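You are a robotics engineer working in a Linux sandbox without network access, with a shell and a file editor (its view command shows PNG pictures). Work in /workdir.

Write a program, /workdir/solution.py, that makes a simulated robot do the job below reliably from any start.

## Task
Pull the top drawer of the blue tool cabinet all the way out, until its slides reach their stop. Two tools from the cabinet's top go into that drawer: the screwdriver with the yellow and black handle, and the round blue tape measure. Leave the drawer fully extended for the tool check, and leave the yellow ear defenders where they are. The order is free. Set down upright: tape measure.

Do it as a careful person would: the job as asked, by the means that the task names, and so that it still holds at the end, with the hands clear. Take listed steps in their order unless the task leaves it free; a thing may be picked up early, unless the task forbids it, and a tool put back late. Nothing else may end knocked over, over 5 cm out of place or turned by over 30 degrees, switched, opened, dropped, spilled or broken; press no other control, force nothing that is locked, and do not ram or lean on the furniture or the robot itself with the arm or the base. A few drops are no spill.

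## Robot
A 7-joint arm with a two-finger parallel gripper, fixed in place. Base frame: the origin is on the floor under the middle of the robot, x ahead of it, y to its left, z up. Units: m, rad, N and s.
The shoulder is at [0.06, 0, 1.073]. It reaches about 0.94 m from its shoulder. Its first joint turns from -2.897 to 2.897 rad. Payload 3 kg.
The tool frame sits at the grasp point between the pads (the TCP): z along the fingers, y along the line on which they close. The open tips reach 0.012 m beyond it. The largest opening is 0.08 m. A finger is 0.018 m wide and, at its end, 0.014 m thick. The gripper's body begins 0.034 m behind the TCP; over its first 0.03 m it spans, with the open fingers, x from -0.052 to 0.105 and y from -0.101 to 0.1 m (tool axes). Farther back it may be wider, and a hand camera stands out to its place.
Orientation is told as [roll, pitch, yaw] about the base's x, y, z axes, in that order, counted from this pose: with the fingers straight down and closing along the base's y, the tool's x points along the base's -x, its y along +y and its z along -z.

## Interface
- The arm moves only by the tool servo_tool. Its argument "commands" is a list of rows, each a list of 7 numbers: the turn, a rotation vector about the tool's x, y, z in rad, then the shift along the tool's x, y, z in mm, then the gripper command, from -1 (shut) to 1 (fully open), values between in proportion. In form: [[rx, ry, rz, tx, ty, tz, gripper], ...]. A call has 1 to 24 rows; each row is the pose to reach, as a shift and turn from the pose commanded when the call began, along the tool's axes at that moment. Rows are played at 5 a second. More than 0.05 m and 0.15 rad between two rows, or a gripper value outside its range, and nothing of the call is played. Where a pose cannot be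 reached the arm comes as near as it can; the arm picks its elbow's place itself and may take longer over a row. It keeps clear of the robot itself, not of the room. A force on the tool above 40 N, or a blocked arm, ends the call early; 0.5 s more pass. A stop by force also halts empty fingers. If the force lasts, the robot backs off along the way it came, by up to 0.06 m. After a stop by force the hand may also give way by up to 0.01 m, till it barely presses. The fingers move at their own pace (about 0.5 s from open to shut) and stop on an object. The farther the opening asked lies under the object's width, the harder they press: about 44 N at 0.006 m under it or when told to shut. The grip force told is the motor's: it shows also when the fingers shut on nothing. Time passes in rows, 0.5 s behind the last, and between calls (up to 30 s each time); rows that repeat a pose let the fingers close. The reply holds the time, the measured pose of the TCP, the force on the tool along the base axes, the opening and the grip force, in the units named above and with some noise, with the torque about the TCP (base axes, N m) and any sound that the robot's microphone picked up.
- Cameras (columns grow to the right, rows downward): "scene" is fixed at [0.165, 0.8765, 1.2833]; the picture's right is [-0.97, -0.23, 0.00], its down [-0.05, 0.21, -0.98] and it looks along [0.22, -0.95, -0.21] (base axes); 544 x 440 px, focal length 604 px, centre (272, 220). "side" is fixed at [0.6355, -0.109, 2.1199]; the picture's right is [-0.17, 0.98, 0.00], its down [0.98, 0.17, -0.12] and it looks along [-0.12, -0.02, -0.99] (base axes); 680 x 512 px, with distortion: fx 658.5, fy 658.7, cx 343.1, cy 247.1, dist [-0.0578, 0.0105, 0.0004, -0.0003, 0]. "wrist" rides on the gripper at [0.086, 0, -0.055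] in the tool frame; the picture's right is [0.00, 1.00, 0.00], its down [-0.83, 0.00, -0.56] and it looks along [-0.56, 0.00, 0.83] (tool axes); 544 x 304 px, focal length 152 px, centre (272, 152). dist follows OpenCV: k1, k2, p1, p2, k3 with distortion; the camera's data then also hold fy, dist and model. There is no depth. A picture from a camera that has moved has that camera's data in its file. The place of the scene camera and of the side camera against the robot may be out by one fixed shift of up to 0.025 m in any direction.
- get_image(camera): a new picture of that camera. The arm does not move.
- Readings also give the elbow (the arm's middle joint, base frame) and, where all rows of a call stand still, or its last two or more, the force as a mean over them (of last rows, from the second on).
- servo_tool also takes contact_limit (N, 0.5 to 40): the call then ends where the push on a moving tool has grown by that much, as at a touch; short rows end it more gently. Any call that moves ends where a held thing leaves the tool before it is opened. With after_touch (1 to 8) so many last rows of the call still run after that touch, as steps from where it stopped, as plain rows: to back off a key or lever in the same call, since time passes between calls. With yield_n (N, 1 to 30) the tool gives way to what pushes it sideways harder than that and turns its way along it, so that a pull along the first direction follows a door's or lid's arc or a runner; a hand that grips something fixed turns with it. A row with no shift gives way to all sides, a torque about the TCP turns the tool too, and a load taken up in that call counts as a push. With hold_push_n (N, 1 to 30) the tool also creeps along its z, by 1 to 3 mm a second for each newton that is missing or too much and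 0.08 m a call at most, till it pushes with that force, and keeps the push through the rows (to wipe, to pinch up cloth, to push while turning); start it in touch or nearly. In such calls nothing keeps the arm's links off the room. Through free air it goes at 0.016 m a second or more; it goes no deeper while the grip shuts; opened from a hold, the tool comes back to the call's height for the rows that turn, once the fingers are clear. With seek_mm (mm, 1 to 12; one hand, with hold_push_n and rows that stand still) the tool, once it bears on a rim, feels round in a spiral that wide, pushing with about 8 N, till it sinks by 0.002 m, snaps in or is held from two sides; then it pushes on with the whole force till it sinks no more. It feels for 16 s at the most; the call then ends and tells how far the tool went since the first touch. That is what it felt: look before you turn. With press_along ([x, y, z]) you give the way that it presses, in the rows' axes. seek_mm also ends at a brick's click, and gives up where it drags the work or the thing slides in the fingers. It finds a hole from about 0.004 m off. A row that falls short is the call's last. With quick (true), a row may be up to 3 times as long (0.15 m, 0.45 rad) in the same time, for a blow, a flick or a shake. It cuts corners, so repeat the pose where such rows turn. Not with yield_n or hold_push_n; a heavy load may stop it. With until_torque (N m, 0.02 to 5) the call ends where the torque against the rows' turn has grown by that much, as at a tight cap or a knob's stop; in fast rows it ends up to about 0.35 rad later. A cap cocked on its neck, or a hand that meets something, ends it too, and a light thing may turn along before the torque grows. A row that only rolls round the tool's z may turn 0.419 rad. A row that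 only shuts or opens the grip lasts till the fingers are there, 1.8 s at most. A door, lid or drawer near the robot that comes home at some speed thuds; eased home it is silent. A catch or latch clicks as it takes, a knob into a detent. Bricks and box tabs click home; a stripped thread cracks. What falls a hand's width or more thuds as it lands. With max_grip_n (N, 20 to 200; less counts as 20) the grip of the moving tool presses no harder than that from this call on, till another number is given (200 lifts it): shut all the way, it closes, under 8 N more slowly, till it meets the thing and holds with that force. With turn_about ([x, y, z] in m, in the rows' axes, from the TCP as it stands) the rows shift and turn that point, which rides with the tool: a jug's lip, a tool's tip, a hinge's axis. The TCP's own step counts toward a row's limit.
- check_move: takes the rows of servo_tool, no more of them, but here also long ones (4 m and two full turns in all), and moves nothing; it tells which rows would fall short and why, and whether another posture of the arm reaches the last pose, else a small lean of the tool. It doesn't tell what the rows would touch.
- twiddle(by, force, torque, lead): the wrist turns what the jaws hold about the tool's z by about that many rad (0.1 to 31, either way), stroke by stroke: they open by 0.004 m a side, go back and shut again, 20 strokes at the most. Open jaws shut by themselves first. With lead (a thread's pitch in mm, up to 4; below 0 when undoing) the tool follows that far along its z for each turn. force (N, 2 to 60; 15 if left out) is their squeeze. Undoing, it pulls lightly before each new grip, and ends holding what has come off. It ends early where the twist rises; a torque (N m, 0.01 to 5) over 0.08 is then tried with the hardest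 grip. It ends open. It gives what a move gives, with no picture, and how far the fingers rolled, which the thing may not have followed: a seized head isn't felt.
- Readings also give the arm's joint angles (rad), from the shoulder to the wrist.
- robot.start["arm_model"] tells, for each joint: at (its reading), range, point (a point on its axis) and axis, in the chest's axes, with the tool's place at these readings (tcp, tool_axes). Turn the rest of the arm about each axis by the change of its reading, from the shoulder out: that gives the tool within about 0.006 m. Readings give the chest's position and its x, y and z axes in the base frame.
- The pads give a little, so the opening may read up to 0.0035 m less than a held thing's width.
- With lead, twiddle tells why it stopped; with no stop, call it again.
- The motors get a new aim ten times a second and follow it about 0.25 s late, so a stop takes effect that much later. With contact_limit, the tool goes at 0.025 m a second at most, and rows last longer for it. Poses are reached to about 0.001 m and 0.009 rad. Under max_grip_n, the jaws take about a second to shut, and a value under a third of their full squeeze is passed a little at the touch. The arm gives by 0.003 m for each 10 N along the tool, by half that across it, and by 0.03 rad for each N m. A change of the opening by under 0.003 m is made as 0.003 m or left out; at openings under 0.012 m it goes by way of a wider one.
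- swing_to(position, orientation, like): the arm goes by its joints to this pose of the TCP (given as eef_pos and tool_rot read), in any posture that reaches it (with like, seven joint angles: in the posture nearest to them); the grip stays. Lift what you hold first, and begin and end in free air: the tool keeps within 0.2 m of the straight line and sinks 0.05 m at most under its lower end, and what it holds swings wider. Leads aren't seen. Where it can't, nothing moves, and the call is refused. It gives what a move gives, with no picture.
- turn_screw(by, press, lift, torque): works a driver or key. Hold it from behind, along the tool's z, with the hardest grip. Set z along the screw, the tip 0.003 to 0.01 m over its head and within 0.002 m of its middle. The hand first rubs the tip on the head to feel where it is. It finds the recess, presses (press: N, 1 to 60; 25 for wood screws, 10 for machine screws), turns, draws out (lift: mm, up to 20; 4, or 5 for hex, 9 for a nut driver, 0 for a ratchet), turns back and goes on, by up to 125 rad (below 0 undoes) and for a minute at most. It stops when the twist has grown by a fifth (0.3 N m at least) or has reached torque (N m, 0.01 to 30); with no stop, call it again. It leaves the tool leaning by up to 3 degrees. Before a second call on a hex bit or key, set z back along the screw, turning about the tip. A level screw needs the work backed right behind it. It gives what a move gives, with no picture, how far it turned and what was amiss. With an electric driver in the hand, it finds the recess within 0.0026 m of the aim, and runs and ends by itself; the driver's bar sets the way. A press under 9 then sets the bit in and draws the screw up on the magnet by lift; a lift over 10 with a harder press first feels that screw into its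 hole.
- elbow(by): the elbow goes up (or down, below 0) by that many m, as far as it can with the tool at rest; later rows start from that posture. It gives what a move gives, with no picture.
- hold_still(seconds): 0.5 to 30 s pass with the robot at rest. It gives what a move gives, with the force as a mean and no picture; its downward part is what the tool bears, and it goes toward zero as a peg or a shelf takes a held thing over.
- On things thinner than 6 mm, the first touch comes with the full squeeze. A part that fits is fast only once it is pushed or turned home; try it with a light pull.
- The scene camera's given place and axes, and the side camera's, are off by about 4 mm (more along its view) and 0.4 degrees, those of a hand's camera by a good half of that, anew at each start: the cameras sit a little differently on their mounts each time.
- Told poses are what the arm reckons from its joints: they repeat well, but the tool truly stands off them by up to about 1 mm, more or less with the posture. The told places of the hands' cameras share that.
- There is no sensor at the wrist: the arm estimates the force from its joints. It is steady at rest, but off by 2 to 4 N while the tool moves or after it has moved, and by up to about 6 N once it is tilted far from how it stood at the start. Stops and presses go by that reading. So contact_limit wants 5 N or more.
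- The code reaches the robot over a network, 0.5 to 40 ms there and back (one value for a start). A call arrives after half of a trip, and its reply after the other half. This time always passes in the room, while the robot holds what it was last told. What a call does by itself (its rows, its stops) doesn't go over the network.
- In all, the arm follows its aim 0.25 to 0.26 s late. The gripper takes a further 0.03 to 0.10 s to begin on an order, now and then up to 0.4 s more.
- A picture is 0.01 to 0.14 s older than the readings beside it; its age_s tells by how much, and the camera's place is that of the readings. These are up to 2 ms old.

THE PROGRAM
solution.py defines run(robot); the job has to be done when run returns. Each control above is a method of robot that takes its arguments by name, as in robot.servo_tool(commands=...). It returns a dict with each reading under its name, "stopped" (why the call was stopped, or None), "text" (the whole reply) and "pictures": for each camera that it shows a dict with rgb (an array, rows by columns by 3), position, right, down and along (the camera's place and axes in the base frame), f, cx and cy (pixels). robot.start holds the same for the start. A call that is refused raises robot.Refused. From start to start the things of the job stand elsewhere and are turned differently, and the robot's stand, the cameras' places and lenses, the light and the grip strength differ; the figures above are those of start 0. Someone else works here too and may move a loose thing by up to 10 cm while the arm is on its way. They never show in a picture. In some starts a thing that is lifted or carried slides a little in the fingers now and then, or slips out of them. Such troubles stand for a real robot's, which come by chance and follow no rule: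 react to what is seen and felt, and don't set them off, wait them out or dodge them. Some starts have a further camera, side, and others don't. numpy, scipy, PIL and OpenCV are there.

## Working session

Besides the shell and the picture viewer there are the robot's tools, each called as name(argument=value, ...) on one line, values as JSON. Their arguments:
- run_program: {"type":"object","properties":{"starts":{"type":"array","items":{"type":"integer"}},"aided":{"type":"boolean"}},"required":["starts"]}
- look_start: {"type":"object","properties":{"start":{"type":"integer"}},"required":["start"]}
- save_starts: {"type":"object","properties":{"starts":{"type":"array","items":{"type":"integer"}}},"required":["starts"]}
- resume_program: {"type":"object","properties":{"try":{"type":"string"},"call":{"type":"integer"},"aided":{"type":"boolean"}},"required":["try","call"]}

Start 0 reads:
time_s: 0.0
eef_pos: [0.4571, -0.0527, 1.1823]
tool_rot: [0.0, 0.0, 0.0]
force: [0.0, 0.0, 0.0]
wrist_torque: [0.0, 0.0, 0.0]
opening: 0.0799
finger_force: 0.0
joint angles: [-0.087, -0.504, -0.037, 2.286, -0.017, 1.36, -0.115]
elbow: [-0.02, 0.0041, 1.3901]
chest position: [0.0001, -0.0001, 1.0729]
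chest axes: [[1.0, 0.0, 0.0], [0.0, 1.0, 0.0], [0.0, 0.0, 1.0]]
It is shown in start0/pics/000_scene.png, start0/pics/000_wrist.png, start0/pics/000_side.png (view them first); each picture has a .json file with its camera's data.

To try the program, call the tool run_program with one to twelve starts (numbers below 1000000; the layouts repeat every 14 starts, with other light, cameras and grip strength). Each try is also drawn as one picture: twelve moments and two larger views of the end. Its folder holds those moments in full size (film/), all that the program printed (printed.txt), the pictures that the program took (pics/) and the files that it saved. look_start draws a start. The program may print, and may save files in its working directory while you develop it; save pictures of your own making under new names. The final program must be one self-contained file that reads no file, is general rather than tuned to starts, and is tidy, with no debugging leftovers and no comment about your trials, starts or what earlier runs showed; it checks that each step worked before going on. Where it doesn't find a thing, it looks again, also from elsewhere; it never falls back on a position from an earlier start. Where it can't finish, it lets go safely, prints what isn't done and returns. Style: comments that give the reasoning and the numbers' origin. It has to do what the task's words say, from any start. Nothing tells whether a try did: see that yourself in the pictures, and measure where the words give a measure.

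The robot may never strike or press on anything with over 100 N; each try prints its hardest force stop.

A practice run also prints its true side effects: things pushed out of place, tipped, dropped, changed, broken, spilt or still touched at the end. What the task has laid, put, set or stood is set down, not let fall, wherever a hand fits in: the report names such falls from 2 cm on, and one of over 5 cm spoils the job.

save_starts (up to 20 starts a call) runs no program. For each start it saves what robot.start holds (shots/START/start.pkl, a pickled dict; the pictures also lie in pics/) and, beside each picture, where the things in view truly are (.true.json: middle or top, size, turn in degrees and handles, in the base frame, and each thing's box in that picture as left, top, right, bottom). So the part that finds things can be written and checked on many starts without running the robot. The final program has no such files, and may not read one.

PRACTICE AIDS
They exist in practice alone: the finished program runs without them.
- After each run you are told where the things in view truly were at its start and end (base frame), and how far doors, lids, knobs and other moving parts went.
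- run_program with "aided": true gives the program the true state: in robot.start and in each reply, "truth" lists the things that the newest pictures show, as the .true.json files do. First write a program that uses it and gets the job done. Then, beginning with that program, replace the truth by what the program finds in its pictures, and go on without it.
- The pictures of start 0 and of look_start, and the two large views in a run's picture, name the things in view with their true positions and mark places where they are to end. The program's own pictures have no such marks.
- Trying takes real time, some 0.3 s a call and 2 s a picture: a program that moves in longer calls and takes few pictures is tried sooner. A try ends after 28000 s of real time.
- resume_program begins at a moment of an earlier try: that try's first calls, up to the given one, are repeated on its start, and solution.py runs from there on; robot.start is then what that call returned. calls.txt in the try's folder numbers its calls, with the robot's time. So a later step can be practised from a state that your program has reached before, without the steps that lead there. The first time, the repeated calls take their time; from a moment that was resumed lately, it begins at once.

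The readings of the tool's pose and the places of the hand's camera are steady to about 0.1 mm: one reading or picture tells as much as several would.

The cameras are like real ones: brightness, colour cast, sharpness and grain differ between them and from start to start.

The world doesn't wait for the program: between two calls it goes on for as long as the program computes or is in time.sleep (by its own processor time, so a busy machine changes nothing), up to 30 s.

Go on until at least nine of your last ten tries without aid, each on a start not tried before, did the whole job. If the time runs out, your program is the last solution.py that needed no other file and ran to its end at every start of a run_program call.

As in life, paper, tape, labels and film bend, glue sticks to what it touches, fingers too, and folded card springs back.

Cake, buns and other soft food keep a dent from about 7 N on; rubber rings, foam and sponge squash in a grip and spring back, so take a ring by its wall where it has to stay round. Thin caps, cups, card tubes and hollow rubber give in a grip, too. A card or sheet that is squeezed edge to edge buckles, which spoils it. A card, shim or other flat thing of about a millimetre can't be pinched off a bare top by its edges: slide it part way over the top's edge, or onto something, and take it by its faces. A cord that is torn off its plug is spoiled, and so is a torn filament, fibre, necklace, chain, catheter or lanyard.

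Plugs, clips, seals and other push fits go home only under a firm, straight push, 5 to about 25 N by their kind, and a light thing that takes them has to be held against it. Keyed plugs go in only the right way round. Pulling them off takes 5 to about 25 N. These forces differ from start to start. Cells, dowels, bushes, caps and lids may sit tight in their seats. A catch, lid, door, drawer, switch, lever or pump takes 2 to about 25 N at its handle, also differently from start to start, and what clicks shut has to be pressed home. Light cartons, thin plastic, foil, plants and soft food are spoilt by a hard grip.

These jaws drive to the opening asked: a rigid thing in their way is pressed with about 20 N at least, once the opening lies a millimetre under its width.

```bash
cd /workdir; ls -laR . | head -50; for f in start0/pics/*.json; do echo $f; cat $f; echo; done; nproc; python3 -V; python3 -c "import cv2, scipy, numpy; print(cv2.__version__, scipy.__version__, numpy.__version__)"; pip list 2>/dev/null
```

```text
.:
total 16
drwxr-xr-x  4 agent agent 4096 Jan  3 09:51 .
drwxr-xr-x 22 root  root  4096 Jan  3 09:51 ..
drwxr-xr-x  2 agent agent 4096 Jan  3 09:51 pics
drwxr-xr-x  3 agent agent 4096 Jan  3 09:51 start0

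./pics:
total 8
drwxr-xr-x 2 agent agent 4096 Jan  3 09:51 .
drwxr-xr-x 4 agent agent 4096 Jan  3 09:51 ..

./start0:
total 12
drwxr-xr-x 3 agent agent 4096 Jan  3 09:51 .
drwxr-xr-x 4 agent agent 4096 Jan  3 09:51 ..
drwxr-xr-x 2 agent agent 4096 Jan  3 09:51 pics

./start0/pics:
total 1036
drwxr-xr-x 2 agent agent   4096 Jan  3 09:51 .
drwxr-xr-x 3 agent agent   4096 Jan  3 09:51 ..
-rw-r--r-- 1 agent agent    197 Jan  1  1970 000_scene.json
-rw-r--r-- 1 agent agent 358274 Jan  1  1970 000_scene.png
-rw-r--r-- 1 agent agent    277 Jan  1  1970 000_side.json
-rw-r--r-- 1 agent agent 435926 Jan  1  1970 000_side.png
-rw-r--r-- 1 agent agent    195 Jan  1  1970 000_wrist.json
-rw-r--r-- 1 agent agent 240663 Jan  1  1970 000_wrist.png
start0/pics/000_scene.json
{"position": [0.165, 0.8765, 1.2833], "right": [-0.9733, -0.2295, 0.0], "down": [-0.049, 0.2079, -0.9769], "along": [0.2242, -0.9509, -0.2136], "f": 604.4, "cx": 272.0, "cy": 220.0, "age_s": 0.094}
start0/pics/000_side.json
{"position": [0.6355, -0.109, 2.1199], "right": [-0.1729, 0.9849, 0.0], "down": [0.9778, 0.1716, -0.1202], "along": [-0.1184, -0.0208, -0.9927], "f": 658.5, "cx": 343.1, "cy": 247.1, "fy": 658.7, "dist": [-0.0578, 0.0105, 0.0004, -0.0003, 0], "model": "radial", "age_s": 0.082}
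start0/pics/000_wrist.json
{"position": [0.3721, -0.0535, 1.2372], "right": [0.0007, 1.0, -0.0008], "down": [0.827, -0.0001, 0.5623], "along": [0.5623, -0.001, -0.827], "f": 151.7, "cx": 272.0, "cy": 152.0, "age_s": 0.022}
2
Python 3.13.15
4.12.0 1.16.1 2.3.5
```

View /workdir/start0/pics/000_scene.png

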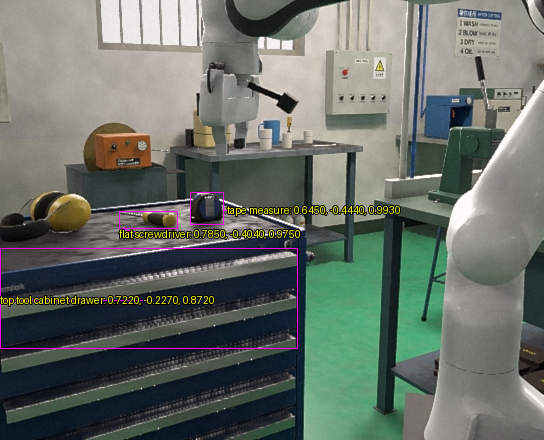

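View /workdir/start0/pics/000_wrist.png

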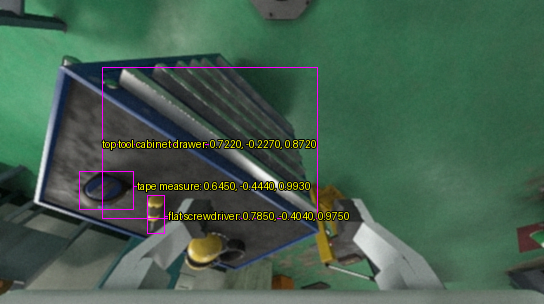

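View /workdir/start0/pics/000_side.png

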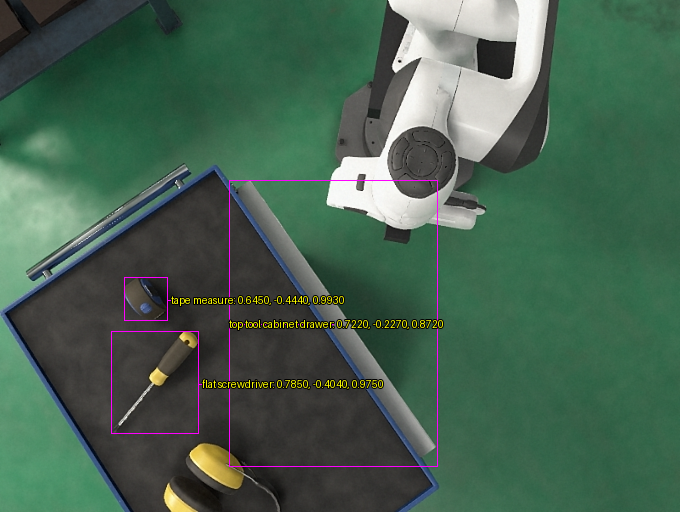

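save_starts(starts=[0,1,2,3,4,5,6,7,8,9,10,11,12,13,14,15,16,17,18,19])

```text
shots/0: start.pkl, pics/000_scene.true.json, pics/000_wrist.true.json, pics/000_side.true.json
shots/1: start.pkl, pics/000_scene.true.json, pics/000_wrist.true.json, pics/000_side.true.json
shots/2: start.pkl, pics/000_scene.true.json, pics/000_wrist.true.json, pics/000_side.true.json
shots/3: start.pkl, pics/000_scene.true.json, pics/000_wrist.true.json, pics/000_side.true.json
shots/4: start.pkl, pics/000_scene.true.json, pics/000_wrist.true.json, pics/000_side.true.json
shots/5: start.pkl, pics/000_scene.true.json, pics/000_wrist.true.json, pics/000_side.true.json
shots/6: start.pkl, pics/000_scene.true.json, pics/000_wrist.true.json, pics/000_side.true.json
shots/7: start.pkl, pics/000_scene.true.json, pics/000_wrist.true.json, pics/000_side.true.json
shots/8: start.pkl, pics/000_scene.true.json, pics/000_wrist.true.json, pics/000_side.true.json
shots/9: start.pkl, pics/000_scene.true.json, pics/000_wrist.true.json, pics/000_side.true.json
shots/10: start.pkl, pics/000_scene.true.json, pics/000_wrist.true.json, pics/000_side.true.json
shots/11: start.pkl, pics/000_scene.true.json, pics/000_wrist.true.json, pics/000_side.true.json
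shots/12: start.pkl, pics/000_scene.true.json, pics/000_wrist.true.json, pics/000_side.true.json
shots/13: start.pkl, pics/000_scene.true.json, pics/000_wrist.true.json, pics/000_side.true.json
shots/14: start.pkl, pics/000_scene.true.json, pics/000_wrist.true.json, pics/000_side.true.json
shots/15: start.pkl, pics/000_scene.true.json, pics/000_wrist.true.json, pics/000_side.true.json
shots/16: start.pkl, pics/000_scene.true.json, pics/000_wrist.true.json, pics/000_side.true.json
shots/17: start.pkl, pics/000_scene.true.json, pics/000_wrist.true.json, pics/000_side.true.json
shots/18: start.pkl, pics/000_scene.true.json, pics/000_wrist.true.json, pics/000_side.true.json
shots/19: start.pkl, pics/000_scene.true.json, pics/000_wrist.true.json, pics/000_side.true.json
```

```bash
cd /workdir; ls -R shots/0; for f in shots/0/pics/*.true.json; do echo $f; cat $f; echo; done; python3 -c "
import pickle
s=pickle.load(open('shots/0/start.pkl','rb'))
for k,v in s.items():
    if k=='pictures':
        for c,p in v.items():
            print(c,{a:(b if a!='rgb' else b.shape) for a,b in p.items()})
    else: print(k,repr(v))
"
```

```text
shots/0:
pics
start.pkl

shots/0/pics:
000_scene.json
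000_scene.png
000_scene.true.json
000_side.json
000_side.png
000_side.true.json
000_wrist.json
000_wrist.png
000_wrist.true.json
shots/0/pics/000_scene.true.json
{"time_s": 0.0, "things": [{"name": "top tool cabinet drawer", "centre": [0.722, -0.227, 0.872], "handles": [[0.607, -0.112, 0.912]], "moves": "slides", "axis": [-0.71, 0.71, 0.0], "now": 0.0, "shut_open": [0.0, 0.375], "box": [0, 248, 297, 348]}, {"name": "flat screwdriver", "centre": [0.785, -0.404, 0.975], "size": [0.214, 0.034, 0.031], "yaw": -29.0, "tilt": 0, "foot_top_z": [0.96, 0.991], "handles": [[0.732, -0.375, 0.975]], "box": [119, 211, 177, 228]}, {"name": "tape measure", "centre": [0.645, -0.444, 0.993], "size": [0.072, 0.032, 0.067], "yaw": 46.0, "tilt": 1, "foot_top_z": [0.96, 1.027], "box": [190, 192, 223, 224]}]}
shots/0/pics/000_side.true.json
{"time_s": 0.0, "things": [{"name": "top tool cabinet drawer", "centre": [0.722, -0.227, 0.872], "handles": [[0.607, -0.112, 0.912]], "moves": "slides", "axis": [-0.71, 0.71, 0.0], "now": 0.0, "shut_open": [0.0, 0.375], "box": [229, 180, 437, 466]}, {"name": "flat screwdriver", "centre": [0.785, -0.404, 0.975], "size": [0.214, 0.034, 0.031], "yaw": -29.0, "tilt": 0, "foot_top_z": [0.96, 0.991], "handles": [[0.732, -0.375, 0.975]], "box": [111, 331, 198, 433]}, {"name": "tape measure", "centre": [0.645, -0.444, 0.993], "size": [0.072, 0.032, 0.067], "yaw": 46.0, "tilt": 1, "foot_top_z": [0.96, 1.027], "box": [124, 277, 167, 320]}]}
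shots/0/pics/000_wrist.true.json
{"time_s": 0.0, "things": [{"name": "top tool cabinet drawer", "centre": [0.722, -0.227, 0.872], "handles": [[0.607, -0.112, 0.912]], "moves": "slides", "axis": [-0.71, 0.71, 0.0], "now": 0.0, "shut_open": [0.0, 0.375], "box": [102, 67, 317, 218]}, {"name": "flat screwdriver", "centre": [0.785, -0.404, 0.975], "size": [0.214, 0.034, 0.031], "yaw": -29.0, "tilt": 0, "foot_top_z": [0.96, 0.991], "handles": [[0.732, -0.375, 0.975]], "box": [147, 195, 164, 233]}, {"name": "tape measure", "centre": [0.645, -0.444, 0.993], "size": [0.072, 0.032, 0.067], "yaw": 46.0, "tilt": 1, "foot_top_z": [0.96, 1.027], "box": [79, 171, 133, 209]}]}
stopped None
text 'time_s: 0.0\neef_pos: [0.4571, -0.0527, 1.1823]\ntool_rot: [0.0, 0.0, 0.0]\nforce: [0.0, 0.0, 0.0]\nwrist_torque: [0.0, 0.0, 0.0]\nopening: 0.0799\nfinger_force: 0.0\njoint angles: [-0.087, -0.504, -0.037, 2.286, -0.017, 1.36, -0.115]\nelbow: [-0.02, 0.0041, 1.3901]\nchest position: [0.0001, -0.0001, 1.0729]\nchest axes: [[1.0, 0.0, 0.0], [0.0, 1.0, 0.0], [0.0, 0.0, 1.0]]'
time_s 0.0
eef_pos [0.4571, -0.0527, 1.1823]
tool_rot [0.0, 0.0, 0.0]
force [0.0, 0.0, 0.0]
wrist_torque [0.0, 0.0, 0.0]
opening 0.0799
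finger_force 0.0
joint angles [-0.087, -0.504, -0.037, 2.286, -0.017, 1.36, -0.115]
elbow [-0.02, 0.0041, 1.3901]
chest position [0.0001, -0.0001, 1.0729]
chest axes [[1.0, 0.0, 0.0], [0.0, 1.0, 0.0], [0.0, 0.0, 1.0]]
scene {'position': array([0.165 , 0.8765, 1.2833]), 'right': array([-0.9733, -0.2295,  0.    ]), 'down': array([-0.049 ,  0.2079, -0.9769]), 'along': array([ 0.2242, -0.9509, -0.2136]), 'f': 604.4, 'cx': 272.0, 'cy': 220.0, 'age_s': 0.094, 'rgb': (440, 544, 3)}
wrist {'position': array([ 0.3721, -0.0535,  1.2372]), 'right': array([ 7.e-04,  1.e+00, -8.e-04]), 'down': array([ 8.270e-01, -1.000e-04,  5.623e-01]), 'along': array([ 0.5623, -0.001 , -0.827 ]), 'f': 151.7, 'cx': 272.0, 'cy': 152.0, 'age_s': 0.022, 'rgb': (304, 544, 3)}
side {'position': array([ 0.6355, -0.109 ,  2.1199]), 'right': array([-0.1729,  0.9849,  0.    ]), 'down': array([ 0.9778,  0.1716, -0.1202]), 'along': array([-0.1184, -0.0208, -0.9927]), 'f': 658.5, 'cx': 343.1, 'cy': 247.1, 'fy': 658.7, 'dist': array([-0.0578,  0.0105,  0.0004, -0.0003,  0.    ]), 'model': 'radial', 'age_s': 0.082, 'rgb': (512, 680, 3)}
arm_model {'at': [-0.08657, -0.5037, -0.03665, 2.28638, -0.0178, 1.35891, -0.11519], 'range': [[-2.86234, 2.86234], [-1.72788, 1.72788], [-2.86234, 2.86234], [0.10472, 3.03687], [-2.86234, 2.86234], [-0.57596, 3.12414], [-3.64774, 2.07694]], 'point': [[0.06, 0.0, 0.0], [0.06, 0.0, 0.0], [-0.0919, 0.0132, 0.2768], [-0.0203, 0.0039, 0.3166], [0.3697, -0.0426, 0.3163], [0.3697, -0.0426, 0.3163], [0.4571, -0.0526, 0.2093]], 'axis': [[0.0, 0.0, 1.0], [0.0865, 0.9962, 0.0], [-0.4808, 0.0418, 0.8758], [0.1184, 0.9928, 0.0176], [0.9711, -0.1121, -0.2106], [0.1147, 0.9934, 0.0002], [-0.0002, 0.0002, -1.0]], 'slides': [False, False, False, False, False, False, False], 'tcp': [0.4571, -0.0526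, 0.1093], 'tool_axes': [[-1.0, -0.0002, 0.0002], [-0.0002, 1.0, 0.0002], [-0.0002, 0.0002, -1.0]]}
```

```bash
cd /workdir; cat > summ.py <<'E'
import pickle,json,sys,glob,os
import numpy as np
for i in map(int,sys.argv[1:]):
    s=pickle.load(open(f'shots/{i}/start.pkl','rb'))
    th={}
    for f in glob.glob(f'shots/{i}/pics/*.true.json'):
        for t in json.load(open(f))['things']: th[t['name']]=t
    print('==',i,s['eef_pos'],s['tool_rot'],s['chest position'],list(s['pictures']), [ (c,p['rgb'].shape[:2],p['f'],np.round(p['position'],2).tolist(), p.get('model')) for c,p in s['pictures'].items()])
    for n,t in th.items():
        print('   ',{k:v for k,v in t.items() if k not in('box','moves')})
E
python3 summ.py $(seq 0 19)
python3 - <<'E'
import cv2,numpy as np,os
for cam,sz in (('scene',(480,380)),('wrist',(480,270)),('side',(480,360))):
    ims=[]
    for i in range(20):
        p=f'/workdir/shots/{i}/pics/000_{cam}.png'
        im=cv2.resize(cv2.imread(p),sz) if os.path.exists(p) else np.zeros((sz[1],sz[0],3),np.uint8)
        cv2.putText(im,str(i),(5,25),0,1,(0,0,255),2); ims.append(im)
    cv2.imwrite(f'/workdir/pics/m_{cam}.png',np.vstack([np.hstack(ims[r*4:r*4+4]) for r in range(5)]))
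E
```

```text
== 0 [0.4571, -0.0527, 1.1823] [0.0, 0.0, 0.0] [0.0001, -0.0001, 1.0729] ['scene', 'wrist', 'side'] [('scene', (440, 544), 604.4, [0.16, 0.88, 1.28], None), ('wrist', (304, 544), 151.7, [0.37, -0.05, 1.24], None), ('side', (512, 680), 658.5, [0.64, -0.11, 2.12], 'radial')]
    {'name': 'top tool cabinet drawer', 'centre': [0.722, -0.227, 0.872], 'handles': [[0.607, -0.112, 0.912]], 'axis': [-0.71, 0.71, 0.0], 'now': 0.0, 'shut_open': [0.0, 0.375]}
    {'name': 'flat screwdriver', 'centre': [0.785, -0.404, 0.975], 'size': [0.214, 0.034, 0.031], 'yaw': -29.0, 'tilt': 0, 'foot_top_z': [0.96, 0.991], 'handles': [[0.732, -0.375, 0.975]]}
    {'name': 'tape measure', 'centre': [0.645, -0.444, 0.993], 'size': [0.072, 0.032, 0.067], 'yaw': 46.0, 'tilt': 1, 'foot_top_z': [0.96, 1.027]}
== 1 [0.322, 0.3708, 1.2648] [0.0, 0.0, 0.0] [-0.0001, -0.0001, 1.073] ['scene', 'wrist', 'side'] [('scene', (440, 544), 604.4, [-0.53, 0.66, 1.35], None), ('wrist', (304, 544), 151.7, [0.24, 0.37, 1.32], None), ('side', (512, 680), 663.3, [0.45, -0.07, 2.05], 'radial')]
    {'name': 'top tool cabinet drawer', 'centre': [0.671, 0.4, 0.872], 'handles': [[0.508, 0.4, 0.912]], 'axis': [-1.0, 0.0, 0.0], 'now': 0.0, 'shut_open': [0.0, 0.375]}
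    {'name': 'flat screwdriver', 'centre': [0.73, 0.146, 0.975], 'size': [0.214, 0.034, 0.031], 'yaw': 46.0, 'tilt': 1, 'foot_top_z': [0.957, 0.993], 'handles': [[0.689, 0.103, 0.976]]}
    {'name': 'tape measure', 'centre': [0.803, 0.297, 0.993], 'size': [0.072, 0.032, 0.067], 'yaw': 4.0, 'tilt': 1, 'foot_top_z': [0.96, 1.027]}
== 2 [0.3759, -0.1463, 1.2142] [-0.002, 0.0, 0.0] [-0.0, -0.0002, 1.0729] ['scene', 'wrist', 'side'] [('scene', (440, 544), 604.4, [-0.07, -0.91, 1.23], None), ('wrist', (304, 544), 151.7, [0.29, -0.15, 1.27], None), ('side', (512, 680), 584.3, [0.69, 0.09, 2.1], 'radial')]
    {'name': 'top tool cabinet drawer', 'centre': [0.722, -0.227, 0.872], 'handles': [[0.607, -0.111, 0.912]], 'axis': [-0.71, 0.71, 0.0], 'now': 0.0, 'shut_open': [0.0, 0.375]}
    {'name': 'flat screwdriver', 'centre': [0.704, -0.466, 0.975], 'size': [0.214, 0.034, 0.031], 'yaw': 61.0, 'tilt': 0, 'foot_top_z': [0.96, 0.991], 'handles': [[0.676, -0.519, 0.975]]}
    {'name': 'tape measure', 'centre': [0.678, -0.179, 0.993], 'size': [0.072, 0.032, 0.067], 'yaw': -28.0, 'tilt': 1, 'foot_top_z': [0.96, 1.027]}
== 3 [0.4812, 0.2494, 1.2165] [-0.002, 0.002, 0.0] [0.0, 0.0001, 1.073] ['scene', 'wrist', 'side'] [('scene', (440, 544), 456.1, [0.25, -0.52, 1.4], None), ('wrist', (304, 544), 151.7, [0.4, 0.25, 1.27], None), ('side', (512, 680), 522.3, [0.41, 0.72, 2.0], 'radial')]
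    {'name': 'top tool cabinet drawer', 'centre': [0.722, 0.268, 0.872], 'handles': [[0.607, 0.383, 0.912]], 'axis': [-0.71, 0.71, 0.0], 'now': 0.0, 'shut_open': [0.0, 0.375]}
    {'name': 'flat screwdriver', 'centre': [0.822, 0.023, 0.975], 'size': [0.214, 0.034, 0.031], 'yaw': -133.0, 'tilt': 0, 'foot_top_z': [0.96, 0.991], 'handles': [[0.863, 0.067, 0.975]]}
    {'name': 'tape measure', 'centre': [0.624, 0.169, 0.993], 'size': [0.072, 0.032, 0.067], 'yaw': -129.0, 'tilt': 1, 'foot_top_z': [0.96, 1.027]}
== 4 [0.3465, 0.19, 1.2346] [0.0, 0.0, 0.0] [0.0, 0.0002, 1.0732] ['scene', 'wrist', 'side'] [('scene', (440, 544), 604.4, [-0.52, 0.71, 1.43], None), ('wrist', (304, 544), 151.7, [0.26, 0.19, 1.29], None), ('side', (512, 680), 663.3, [0.75, 0.59, 2.04], 'radial')]
    {'name': 'top tool cabinet drawer', 'centre': [0.621, 0.4, 0.872], 'handles': [[0.458, 0.4, 0.912]], 'axis': [-1.0, 0.0, 0.0], 'now': 0.0, 'shut_open': [0.0, 0.375]}
    {'name': 'flat screwdriver', 'centre': [0.581, 0.249, 0.975], 'size': [0.214, 0.034, 0.031], 'yaw': 119.0, 'tilt': 0, 'foot_top_z': [0.96, 0.991], 'handles': [[0.61, 0.196, 0.975]]}
    {'name': 'tape measure', 'centre': [0.809, 0.195, 0.993], 'size': [0.072, 0.032, 0.067], 'yaw': 147.0, 'tilt': 1, 'foot_top_z': [0.96, 1.027]}
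== 5 [0.228, 0.4279, 1.1997] [-0.002, -0.002, 0.002] [-0.0001, 0.0, 1.073] ['scene', 'wrist', 'side'] [('scene', (440, 544), 566.6, [0.2, 1.25, 1.42], None), ('wrist', (304, 544), 151.7, [0.14, 0.43, 1.25], None), ('side', (512, 680), 469.4, [0.62, 0.14, 2.11], 'radial')]
    {'name': 'top tool cabinet drawer', 'centre': [0.671, 0.3, 0.872], 'handles': [[0.508, 0.3, 0.912]], 'axis': [-1.0, 0.0, 0.0], 'now': 0.0, 'shut_open': [0.0, 0.375]}
    {'name': 'flat screwdriver', 'centre': [0.777, 0.054, 0.975], 'size': [0.214, 0.034, 0.031], 'yaw': 27.0, 'tilt': 0, 'foot_top_z': [0.96, 0.991], 'handles': [[0.723, 0.027, 0.975]]}
    {'name': 'tape measure', 'centre': [0.605, 0.228, 0.993], 'size': [0.072, 0.032, 0.067], 'yaw': -72.0, 'tilt': 1, 'foot_top_z': [0.96, 1.027]}
== 6 [0.3039, 0.2511, 1.2104] [0.0, -0.002, 0.002] [0.0001, 0.0001, 1.0731] ['scene', 'wrist', 'side'] [('scene', (440, 544), 604.4, [-0.91, 0.73, 1.61], None), ('wrist', (304, 544), 151.7, [0.22, 0.25, 1.27], None), ('side', (512, 680), 577.7, [-0.06, 0.58, 2.01], 'radial')]
    {'name': 'top tool cabinet drawer', 'centre': [0.521, 0.5, 0.872], 'handles': [[0.358, 0.5, 0.912]], 'axis': [-1.0, 0.0, 0.0], 'now': 0.0, 'shut_open': [0.0, 0.375]}
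    {'name': 'flat screwdriver', 'centre': [0.641, 0.431, 0.975], 'size': [0.214, 0.034, 0.031], 'yaw': 24.0, 'tilt': 0, 'foot_top_z': [0.96, 0.991], 'handles': [[0.586, 0.407, 0.975]]}
    {'name': 'tape measure', 'centre': [0.502, 0.575, 0.993], 'size': [0.072, 0.032, 0.067], 'yaw': -142.0, 'tilt': 1, 'foot_top_z': [0.96, 1.027]}
== 7 [0.5064, 0.092, 1.2738] [-0.002, 0.002, 0.0] [0.0, -0.0001, 1.073] ['scene', 'wrist', 'side'] [('scene', (440, 544), 604.4, [-0.37, 0.95, 1.32], None), ('wrist', (304, 544), 151.7, [0.42, 0.09, 1.33], None), ('side', (512, 680), 597.9, [0.56, 0.47, 2.11], 'radial')]
    {'name': 'top tool cabinet drawer', 'centre': [0.671, 0.35, 0.872], 'handles': [[0.508, 0.35, 0.912]], 'axis': [-1.0, 0.0, 0.0], 'now': 0.0, 'shut_open': [0.0, 0.375]}
    {'name': 'flat screwdriver', 'centre': [0.85, 0.174, 0.975], 'size': [0.214, 0.034, 0.031], 'yaw': -2.0, 'tilt': 0, 'foot_top_z': [0.96, 0.991], 'handles': [[0.79, 0.176, 0.975]]}
    {'name': 'tape measure', 'centre': [0.699, 0.269, 0.993], 'size': [0.072, 0.032, 0.067], 'yaw': 101.0, 'tilt': 1, 'foot_top_z': [0.96, 1.027]}
== 8 [0.408, 0.2751, 1.2435] [0.0, 0.0, 0.0] [0.0, -0.0001, 1.0731] ['scene', 'wrist', 'side'] [('scene', (440, 544), 604.4, [0.15, 1.34, 1.26], None), ('wrist', (304, 544), 151.7, [0.32, 0.27, 1.3], None), ('side', (512, 680), 663.3, [0.51, 0.68, 2.07], 'radial')]
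    {'name': 'top tool cabinet drawer', 'centre': [0.671, 0.35, 0.872], 'handles': [[0.508, 0.35, 0.912]], 'axis': [-1.0, 0.0, 0.0], 'now': 0.0, 'shut_open': [0.0, 0.375]}
    {'name': 'flat screwdriver', 'centre': [0.574, 0.16, 0.975], 'size': [0.214, 0.034, 0.031], 'yaw': 90.0, 'tilt': 0, 'foot_top_z': [0.96, 0.991], 'handles': [[0.574, 0.1, 0.975]]}
    {'name': 'tape measure', 'centre': [0.681, 0.178, 0.993], 'size': [0.072, 0.032, 0.067], 'yaw': -147.0, 'tilt': 1, 'foot_top_z': [0.96, 1.027]}
== 9 [0.3489, 0.3281, 1.2636] [0.0, 0.0, 0.0] [0.0, -0.0002, 1.0731] ['scene', 'wrist', 'side'] [('scene', (440, 544), 434.6, [0.58, -0.63, 1.35], None), ('wrist', (304, 544), 151.7, [0.26, 0.33, 1.32], None), ('side', (512, 680), 599.6, [0.51, 0.5, 2.12], 'radial')]
    {'name': 'top tool cabinet drawer', 'centre': [0.671, 0.4, 0.872], 'handles': [[0.508, 0.4, 0.912]], 'axis': [-1.0, 0.0, 0.0], 'now': 0.0, 'shut_open': [0.0, 0.375]}
    {'name': 'flat screwdriver', 'centre': [0.65, 0.334, 0.975], 'size': [0.214, 0.034, 0.031], 'yaw': 78.0, 'tilt': 0, 'foot_top_z': [0.96, 0.991], 'handles': [[0.637, 0.275, 0.975]]}
    {'name': 'tape measure', 'centre': [0.851, 0.098, 0.993], 'size': [0.072, 0.032, 0.067], 'yaw': 164.0, 'tilt': 1, 'foot_top_z': [0.96, 1.027]}
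== 10 [0.331, 0.2388, 1.2437] [0.0, 0.0, 0.0] [-0.0, -0.0003, 1.0731] ['scene', 'wrist', 'side'] [('scene', (440, 544), 604.4, [-0.45, 0.81, 1.34], None), ('wrist', (304, 544), 151.7, [0.25, 0.24, 1.3], None), ('side', (512, 680), 596.3, [0.38, 0.58, 2.09], 'radial')]
    {'name': 'top tool cabinet drawer', 'centre': [0.671, 0.35, 0.872], 'handles': [[0.508, 0.35, 0.912]], 'axis': [-1.0, 0.0, 0.0], 'now': 0.0, 'shut_open': [0.0, 0.375]}
    {'name': 'flat screwdriver', 'centre': [0.697, 0.315, 0.975], 'size': [0.214, 0.034, 0.031], 'yaw': 15.0, 'tilt': 0, 'foot_top_z': [0.96, 0.991], 'handles': [[0.639, 0.3, 0.975]]}
    {'name': 'tape measure', 'centre': [0.871, 0.214, 0.993], 'size': [0.072, 0.032, 0.067], 'yaw': 126.0, 'tilt': 1, 'foot_top_z': [0.96, 1.027]}
== 11 [0.4321, 0.3373, 1.2342] [0.0, 0.0, 0.002] [0.0001, -0.0, 1.0732] ['scene', 'wrist', 'side'] [('scene', (440, 544), 604.4, [0.21, 1.46, 1.57], None), ('wrist', (304, 544), 151.7, [0.35, 0.34, 1.29], None), ('side', (512, 680), 628.4, [0.8, 0.54, 2.02], 'radial')]
    {'name': 'top tool cabinet drawer', 'centre': [0.722, 0.126, 0.872], 'handles': [[0.607, 0.242, 0.912]], 'axis': [-0.71, 0.71, 0.0], 'now': 0.0, 'shut_open': [0.0, 0.375]}
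    {'name': 'flat screwdriver', 'centre': [0.671, 0.142, 0.975], 'size': [0.214, 0.034, 0.031], 'yaw': -148.0, 'tilt': 0, 'foot_top_z': [0.96, 0.991], 'handles': [[0.722, 0.174, 0.975]]}
    {'name': 'tape measure', 'centre': [0.745, -0.183, 0.993], 'size': [0.072, 0.032, 0.067], 'yaw': 93.0, 'tilt': 1, 'foot_top_z': [0.96, 1.027]}
== 12 [0.0659, -0.522, 1.1902] [0.0, 0.0, 0.0] [0.0, -0.0, 1.073] ['scene', 'wrist', 'side'] [('scene', (440, 544), 541.6, [1.33, -0.19, 1.37], None), ('wrist', (304, 544), 151.7, [-0.02, -0.52, 1.24], None), ('side', (512, 680), 619.0, [0.33, -0.31, 2.12], 'radial')]
    {'name': 'top tool cabinet drawer', 'centre': [0.35, -0.621, 0.872], 'handles': [[0.35, -0.458, 0.912]], 'axis': [0.0, 1.0, 0.0], 'now': 0.0, 'shut_open': [0.0, 0.375]}
    {'name': 'flat screwdriver', 'centre': [0.182, -0.661, 0.975], 'size': [0.214, 0.034, 0.031], 'yaw': 65.0, 'tilt': 0, 'foot_top_z': [0.96, 0.991], 'handles': [[0.156, -0.715, 0.975]]}
    {'name': 'tape measure', 'centre': [0.197, -0.837, 0.993], 'size': [0.072, 0.032, 0.067], 'yaw': 4.0, 'tilt': 1, 'foot_top_z': [0.96, 1.027]}
== 13 [0.4204, 0.0474, 1.1939] [0.0, 0.0, 0.0] [0.0001, -0.0002, 1.073] ['scene', 'wrist', 'side'] [('scene', (440, 544), 604.4, [-0.2, 1.5, 1.58], None), ('wrist', (304, 544), 151.7, [0.34, 0.05, 1.25], None), ('side', (512, 680), 584.7, [0.45, 0.41, 2.12], 'radial')]
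    {'name': 'top tool cabinet drawer', 'centre': [0.621, 0.35, 0.872], 'handles': [[0.458, 0.35, 0.912]], 'axis': [-1.0, 0.0, 0.0], 'now': 0.0, 'shut_open': [0.0, 0.375]}
    {'name': 'flat screwdriver', 'centre': [0.75, 0.169, 0.975], 'size': [0.214, 0.034, 0.031], 'yaw': 174.0, 'tilt': 0, 'foot_top_z': [0.96, 0.991], 'handles': [[0.81, 0.163, 0.975]]}
    {'name': 'tape measure', 'centre': [0.591, 0.346, 0.993], 'size': [0.072, 0.032, 0.067], 'yaw': 39.0, 'tilt': 1, 'foot_top_z': [0.96, 1.027]}
== 14 [0.3674, 0.1713, 1.1948] [0.0, 0.0, 0.0] [0.0, -0.0, 1.0729] ['scene', 'wrist', 'side'] [('scene', (440, 544), 509.5, [1.37, 0.48, 1.48], None), ('wrist', (304, 544), 151.7, [0.28, 0.17, 1.25], None), ('side', (512, 680), 663.3, [0.72, -0.19, 2.11], 'radial')]
    {'name': 'top tool cabinet drawer', 'centre': [0.722, -0.227, 0.872], 'handles': [[0.607, -0.112, 0.912]], 'axis': [-0.71, 0.71, 0.0], 'now': 0.0, 'shut_open': [0.0, 0.375]}
    {'name': 'flat screwdriver', 'centre': [0.785, -0.404, 0.975], 'size': [0.214, 0.034, 0.031], 'yaw': -29.0, 'tilt': 0, 'foot_top_z': [0.96, 0.991], 'handles': [[0.732, -0.375, 0.975]]}
    {'name': 'tape measure', 'centre': [0.645, -0.444, 0.993], 'size': [0.072, 0.032, 0.067], 'yaw': 46.0, 'tilt': 1, 'foot_top_z': [0.96, 1.027]}
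== 15 [0.4311, 0.2632, 1.2323] [0.0, 0.0, 0.0] [0.0001, -0.0002, 1.073] ['scene', 'wrist', 'side'] [('scene', (440, 544), 604.4, [0.62, 1.71, 1.49], None), ('wrist', (304, 544), 151.7, [0.35, 0.26, 1.29], None), ('side', (512, 680), 663.3, [0.49, 0.56, 2.12], 'radial')]
    {'name': 'top tool cabinet drawer', 'centre': [0.671, 0.4, 0.872], 'handles': [[0.508, 0.4, 0.912]], 'axis': [-1.0, 0.0, 0.0], 'now': 0.0, 'shut_open': [0.0, 0.375]}
    {'name': 'flat screwdriver', 'centre': [0.73, 0.146, 0.975], 'size': [0.214, 0.034, 0.031], 'yaw': 46.0, 'tilt': 1, 'foot_top_z': [0.957, 0.993], 'handles': [[0.689, 0.103, 0.976]]}
    {'name': 'tape measure', 'centre': [0.803, 0.297, 0.993], 'size': [0.072, 0.032, 0.067], 'yaw': 4.0, 'tilt': 1, 'foot_top_z': [0.96, 1.027]}
== 16 [0.4038, 0.1987, 1.2695] [0.0, 0.0, 0.0] [0.0, 0.0002, 1.0732] ['scene', 'wrist', 'side'] [('scene', (440, 544), 561.2, [1.34, 0.53, 1.45], None), ('wrist', (304, 544), 151.7, [0.32, 0.2, 1.32], None), ('side', (512, 680), 468.3, [0.65, -0.29, 2.1], 'radial')]
    {'name': 'top tool cabinet drawer', 'centre': [0.722, -0.227, 0.872], 'handles': [[0.607, -0.112, 0.912]], 'axis': [-0.71, 0.71, 0.0], 'now': 0.0, 'shut_open': [0.0, 0.375]}
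    {'name': 'flat screwdriver', 'centre': [0.704, -0.467, 0.975], 'size': [0.214, 0.034, 0.031], 'yaw': 61.0, 'tilt': 0, 'foot_top_z': [0.96, 0.991], 'handles': [[0.675, -0.52, 0.975]]}
    {'name': 'tape measure', 'centre': [0.678, -0.179, 0.993], 'size': [0.072, 0.032, 0.067], 'yaw': -28.0, 'tilt': 1, 'foot_top_z': [0.96, 1.027]}
== 17 [0.1178, 0.3812, 1.1732] [0.0, 0.0, 0.0] [-0.0, 0.0, 1.073] ['scene', 'wrist', 'side'] [('scene', (440, 544), 604.4, [0.18, 1.56, 1.57], None), ('wrist', (304, 544), 151.7, [0.03, 0.38, 1.23], None), ('side', (512, 680), 522.9, [0.53, 0.12, 2.05], 'radial')]
    {'name': 'top tool cabinet drawer', 'centre': [0.722, 0.268, 0.872], 'handles': [[0.607, 0.383, 0.912]], 'axis': [-0.71, 0.71, 0.0], 'now': 0.0, 'shut_open': [0.0, 0.375]}
    {'name': 'flat screwdriver', 'centre': [0.822, 0.023, 0.975], 'size': [0.214, 0.034, 0.031], 'yaw': -133.0, 'tilt': 0, 'foot_top_z': [0.96, 0.991], 'handles': [[0.863, 0.067, 0.975]]}
    {'name': 'tape measure', 'centre': [0.624, 0.169, 0.993], 'size': [0.072, 0.032, 0.067], 'yaw': -129.0, 'tilt': 1, 'foot_top_z': [0.96, 1.027]}
== 18 [0.4863, -0.0381, 1.2296] [-0.002, -0.002, -0.002] [0.0001, 0.0001, 1.0731] ['scene', 'wrist', 'side'] [('scene', (440, 544), 604.4, [-0.05, 1.57, 1.62], None), ('wrist', (304, 544), 151.7, [0.4, -0.04, 1.28], None), ('side', (512, 680), 580.4, [0.58, 0.38, 2.14], 'radial')]
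    {'name': 'top tool cabinet drawer', 'centre': [0.621, 0.4, 0.872], 'handles': [[0.458, 0.4, 0.912]], 'axis': [-1.0, 0.0, 0.0], 'now': 0.0, 'shut_open': [0.0, 0.375]}
    {'name': 'flat screwdriver', 'centre': [0.581, 0.249, 0.975], 'size': [0.214, 0.034, 0.031], 'yaw': 119.0, 'tilt': 0, 'foot_top_z': [0.96, 0.991], 'handles': [[0.61, 0.196, 0.975]]}
    {'name': 'tape measure', 'centre': [0.809, 0.195, 0.993], 'size': [0.072, 0.032, 0.067], 'yaw': 147.0, 'tilt': 1, 'foot_top_z': [0.96, 1.027]}
== 19 [0.4948, -0.1672, 1.2105] [0.0, 0.0, -0.002] [-0.0, -0.0, 1.073] ['scene', 'wrist', 'side'] [('scene', (440, 544), 591.8, [-0.05, 1.15, 1.36], None), ('wrist', (304, 544), 151.7, [0.41, -0.17, 1.27], None), ('side', (512, 680), 663.3, [0.63, -0.1, 2.11], 'radial')]
    {'name': 'top tool cabinet drawer', 'centre': [0.671, 0.3, 0.872], 'handles': [[0.508, 0.3, 0.912]], 'axis': [-1.0, 0.0, 0.0], 'now': 0.0, 'shut_open': [0.0, 0.375]}
    {'name': 'flat screwdriver', 'centre': [0.777, 0.054, 0.975], 'size': [0.214, 0.034, 0.031], 'yaw': 27.0, 'tilt': 0, 'foot_top_z': [0.96, 0.991], 'handles': [[0.723, 0.027, 0.975]]}
    {'name': 'tape measure', 'centre': [0.605, 0.228, 0.993], 'size': [0.072, 0.032, 0.067], 'yaw': -72.0, 'tilt': 1, 'foot_top_z': [0.96, 1.027]}
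```

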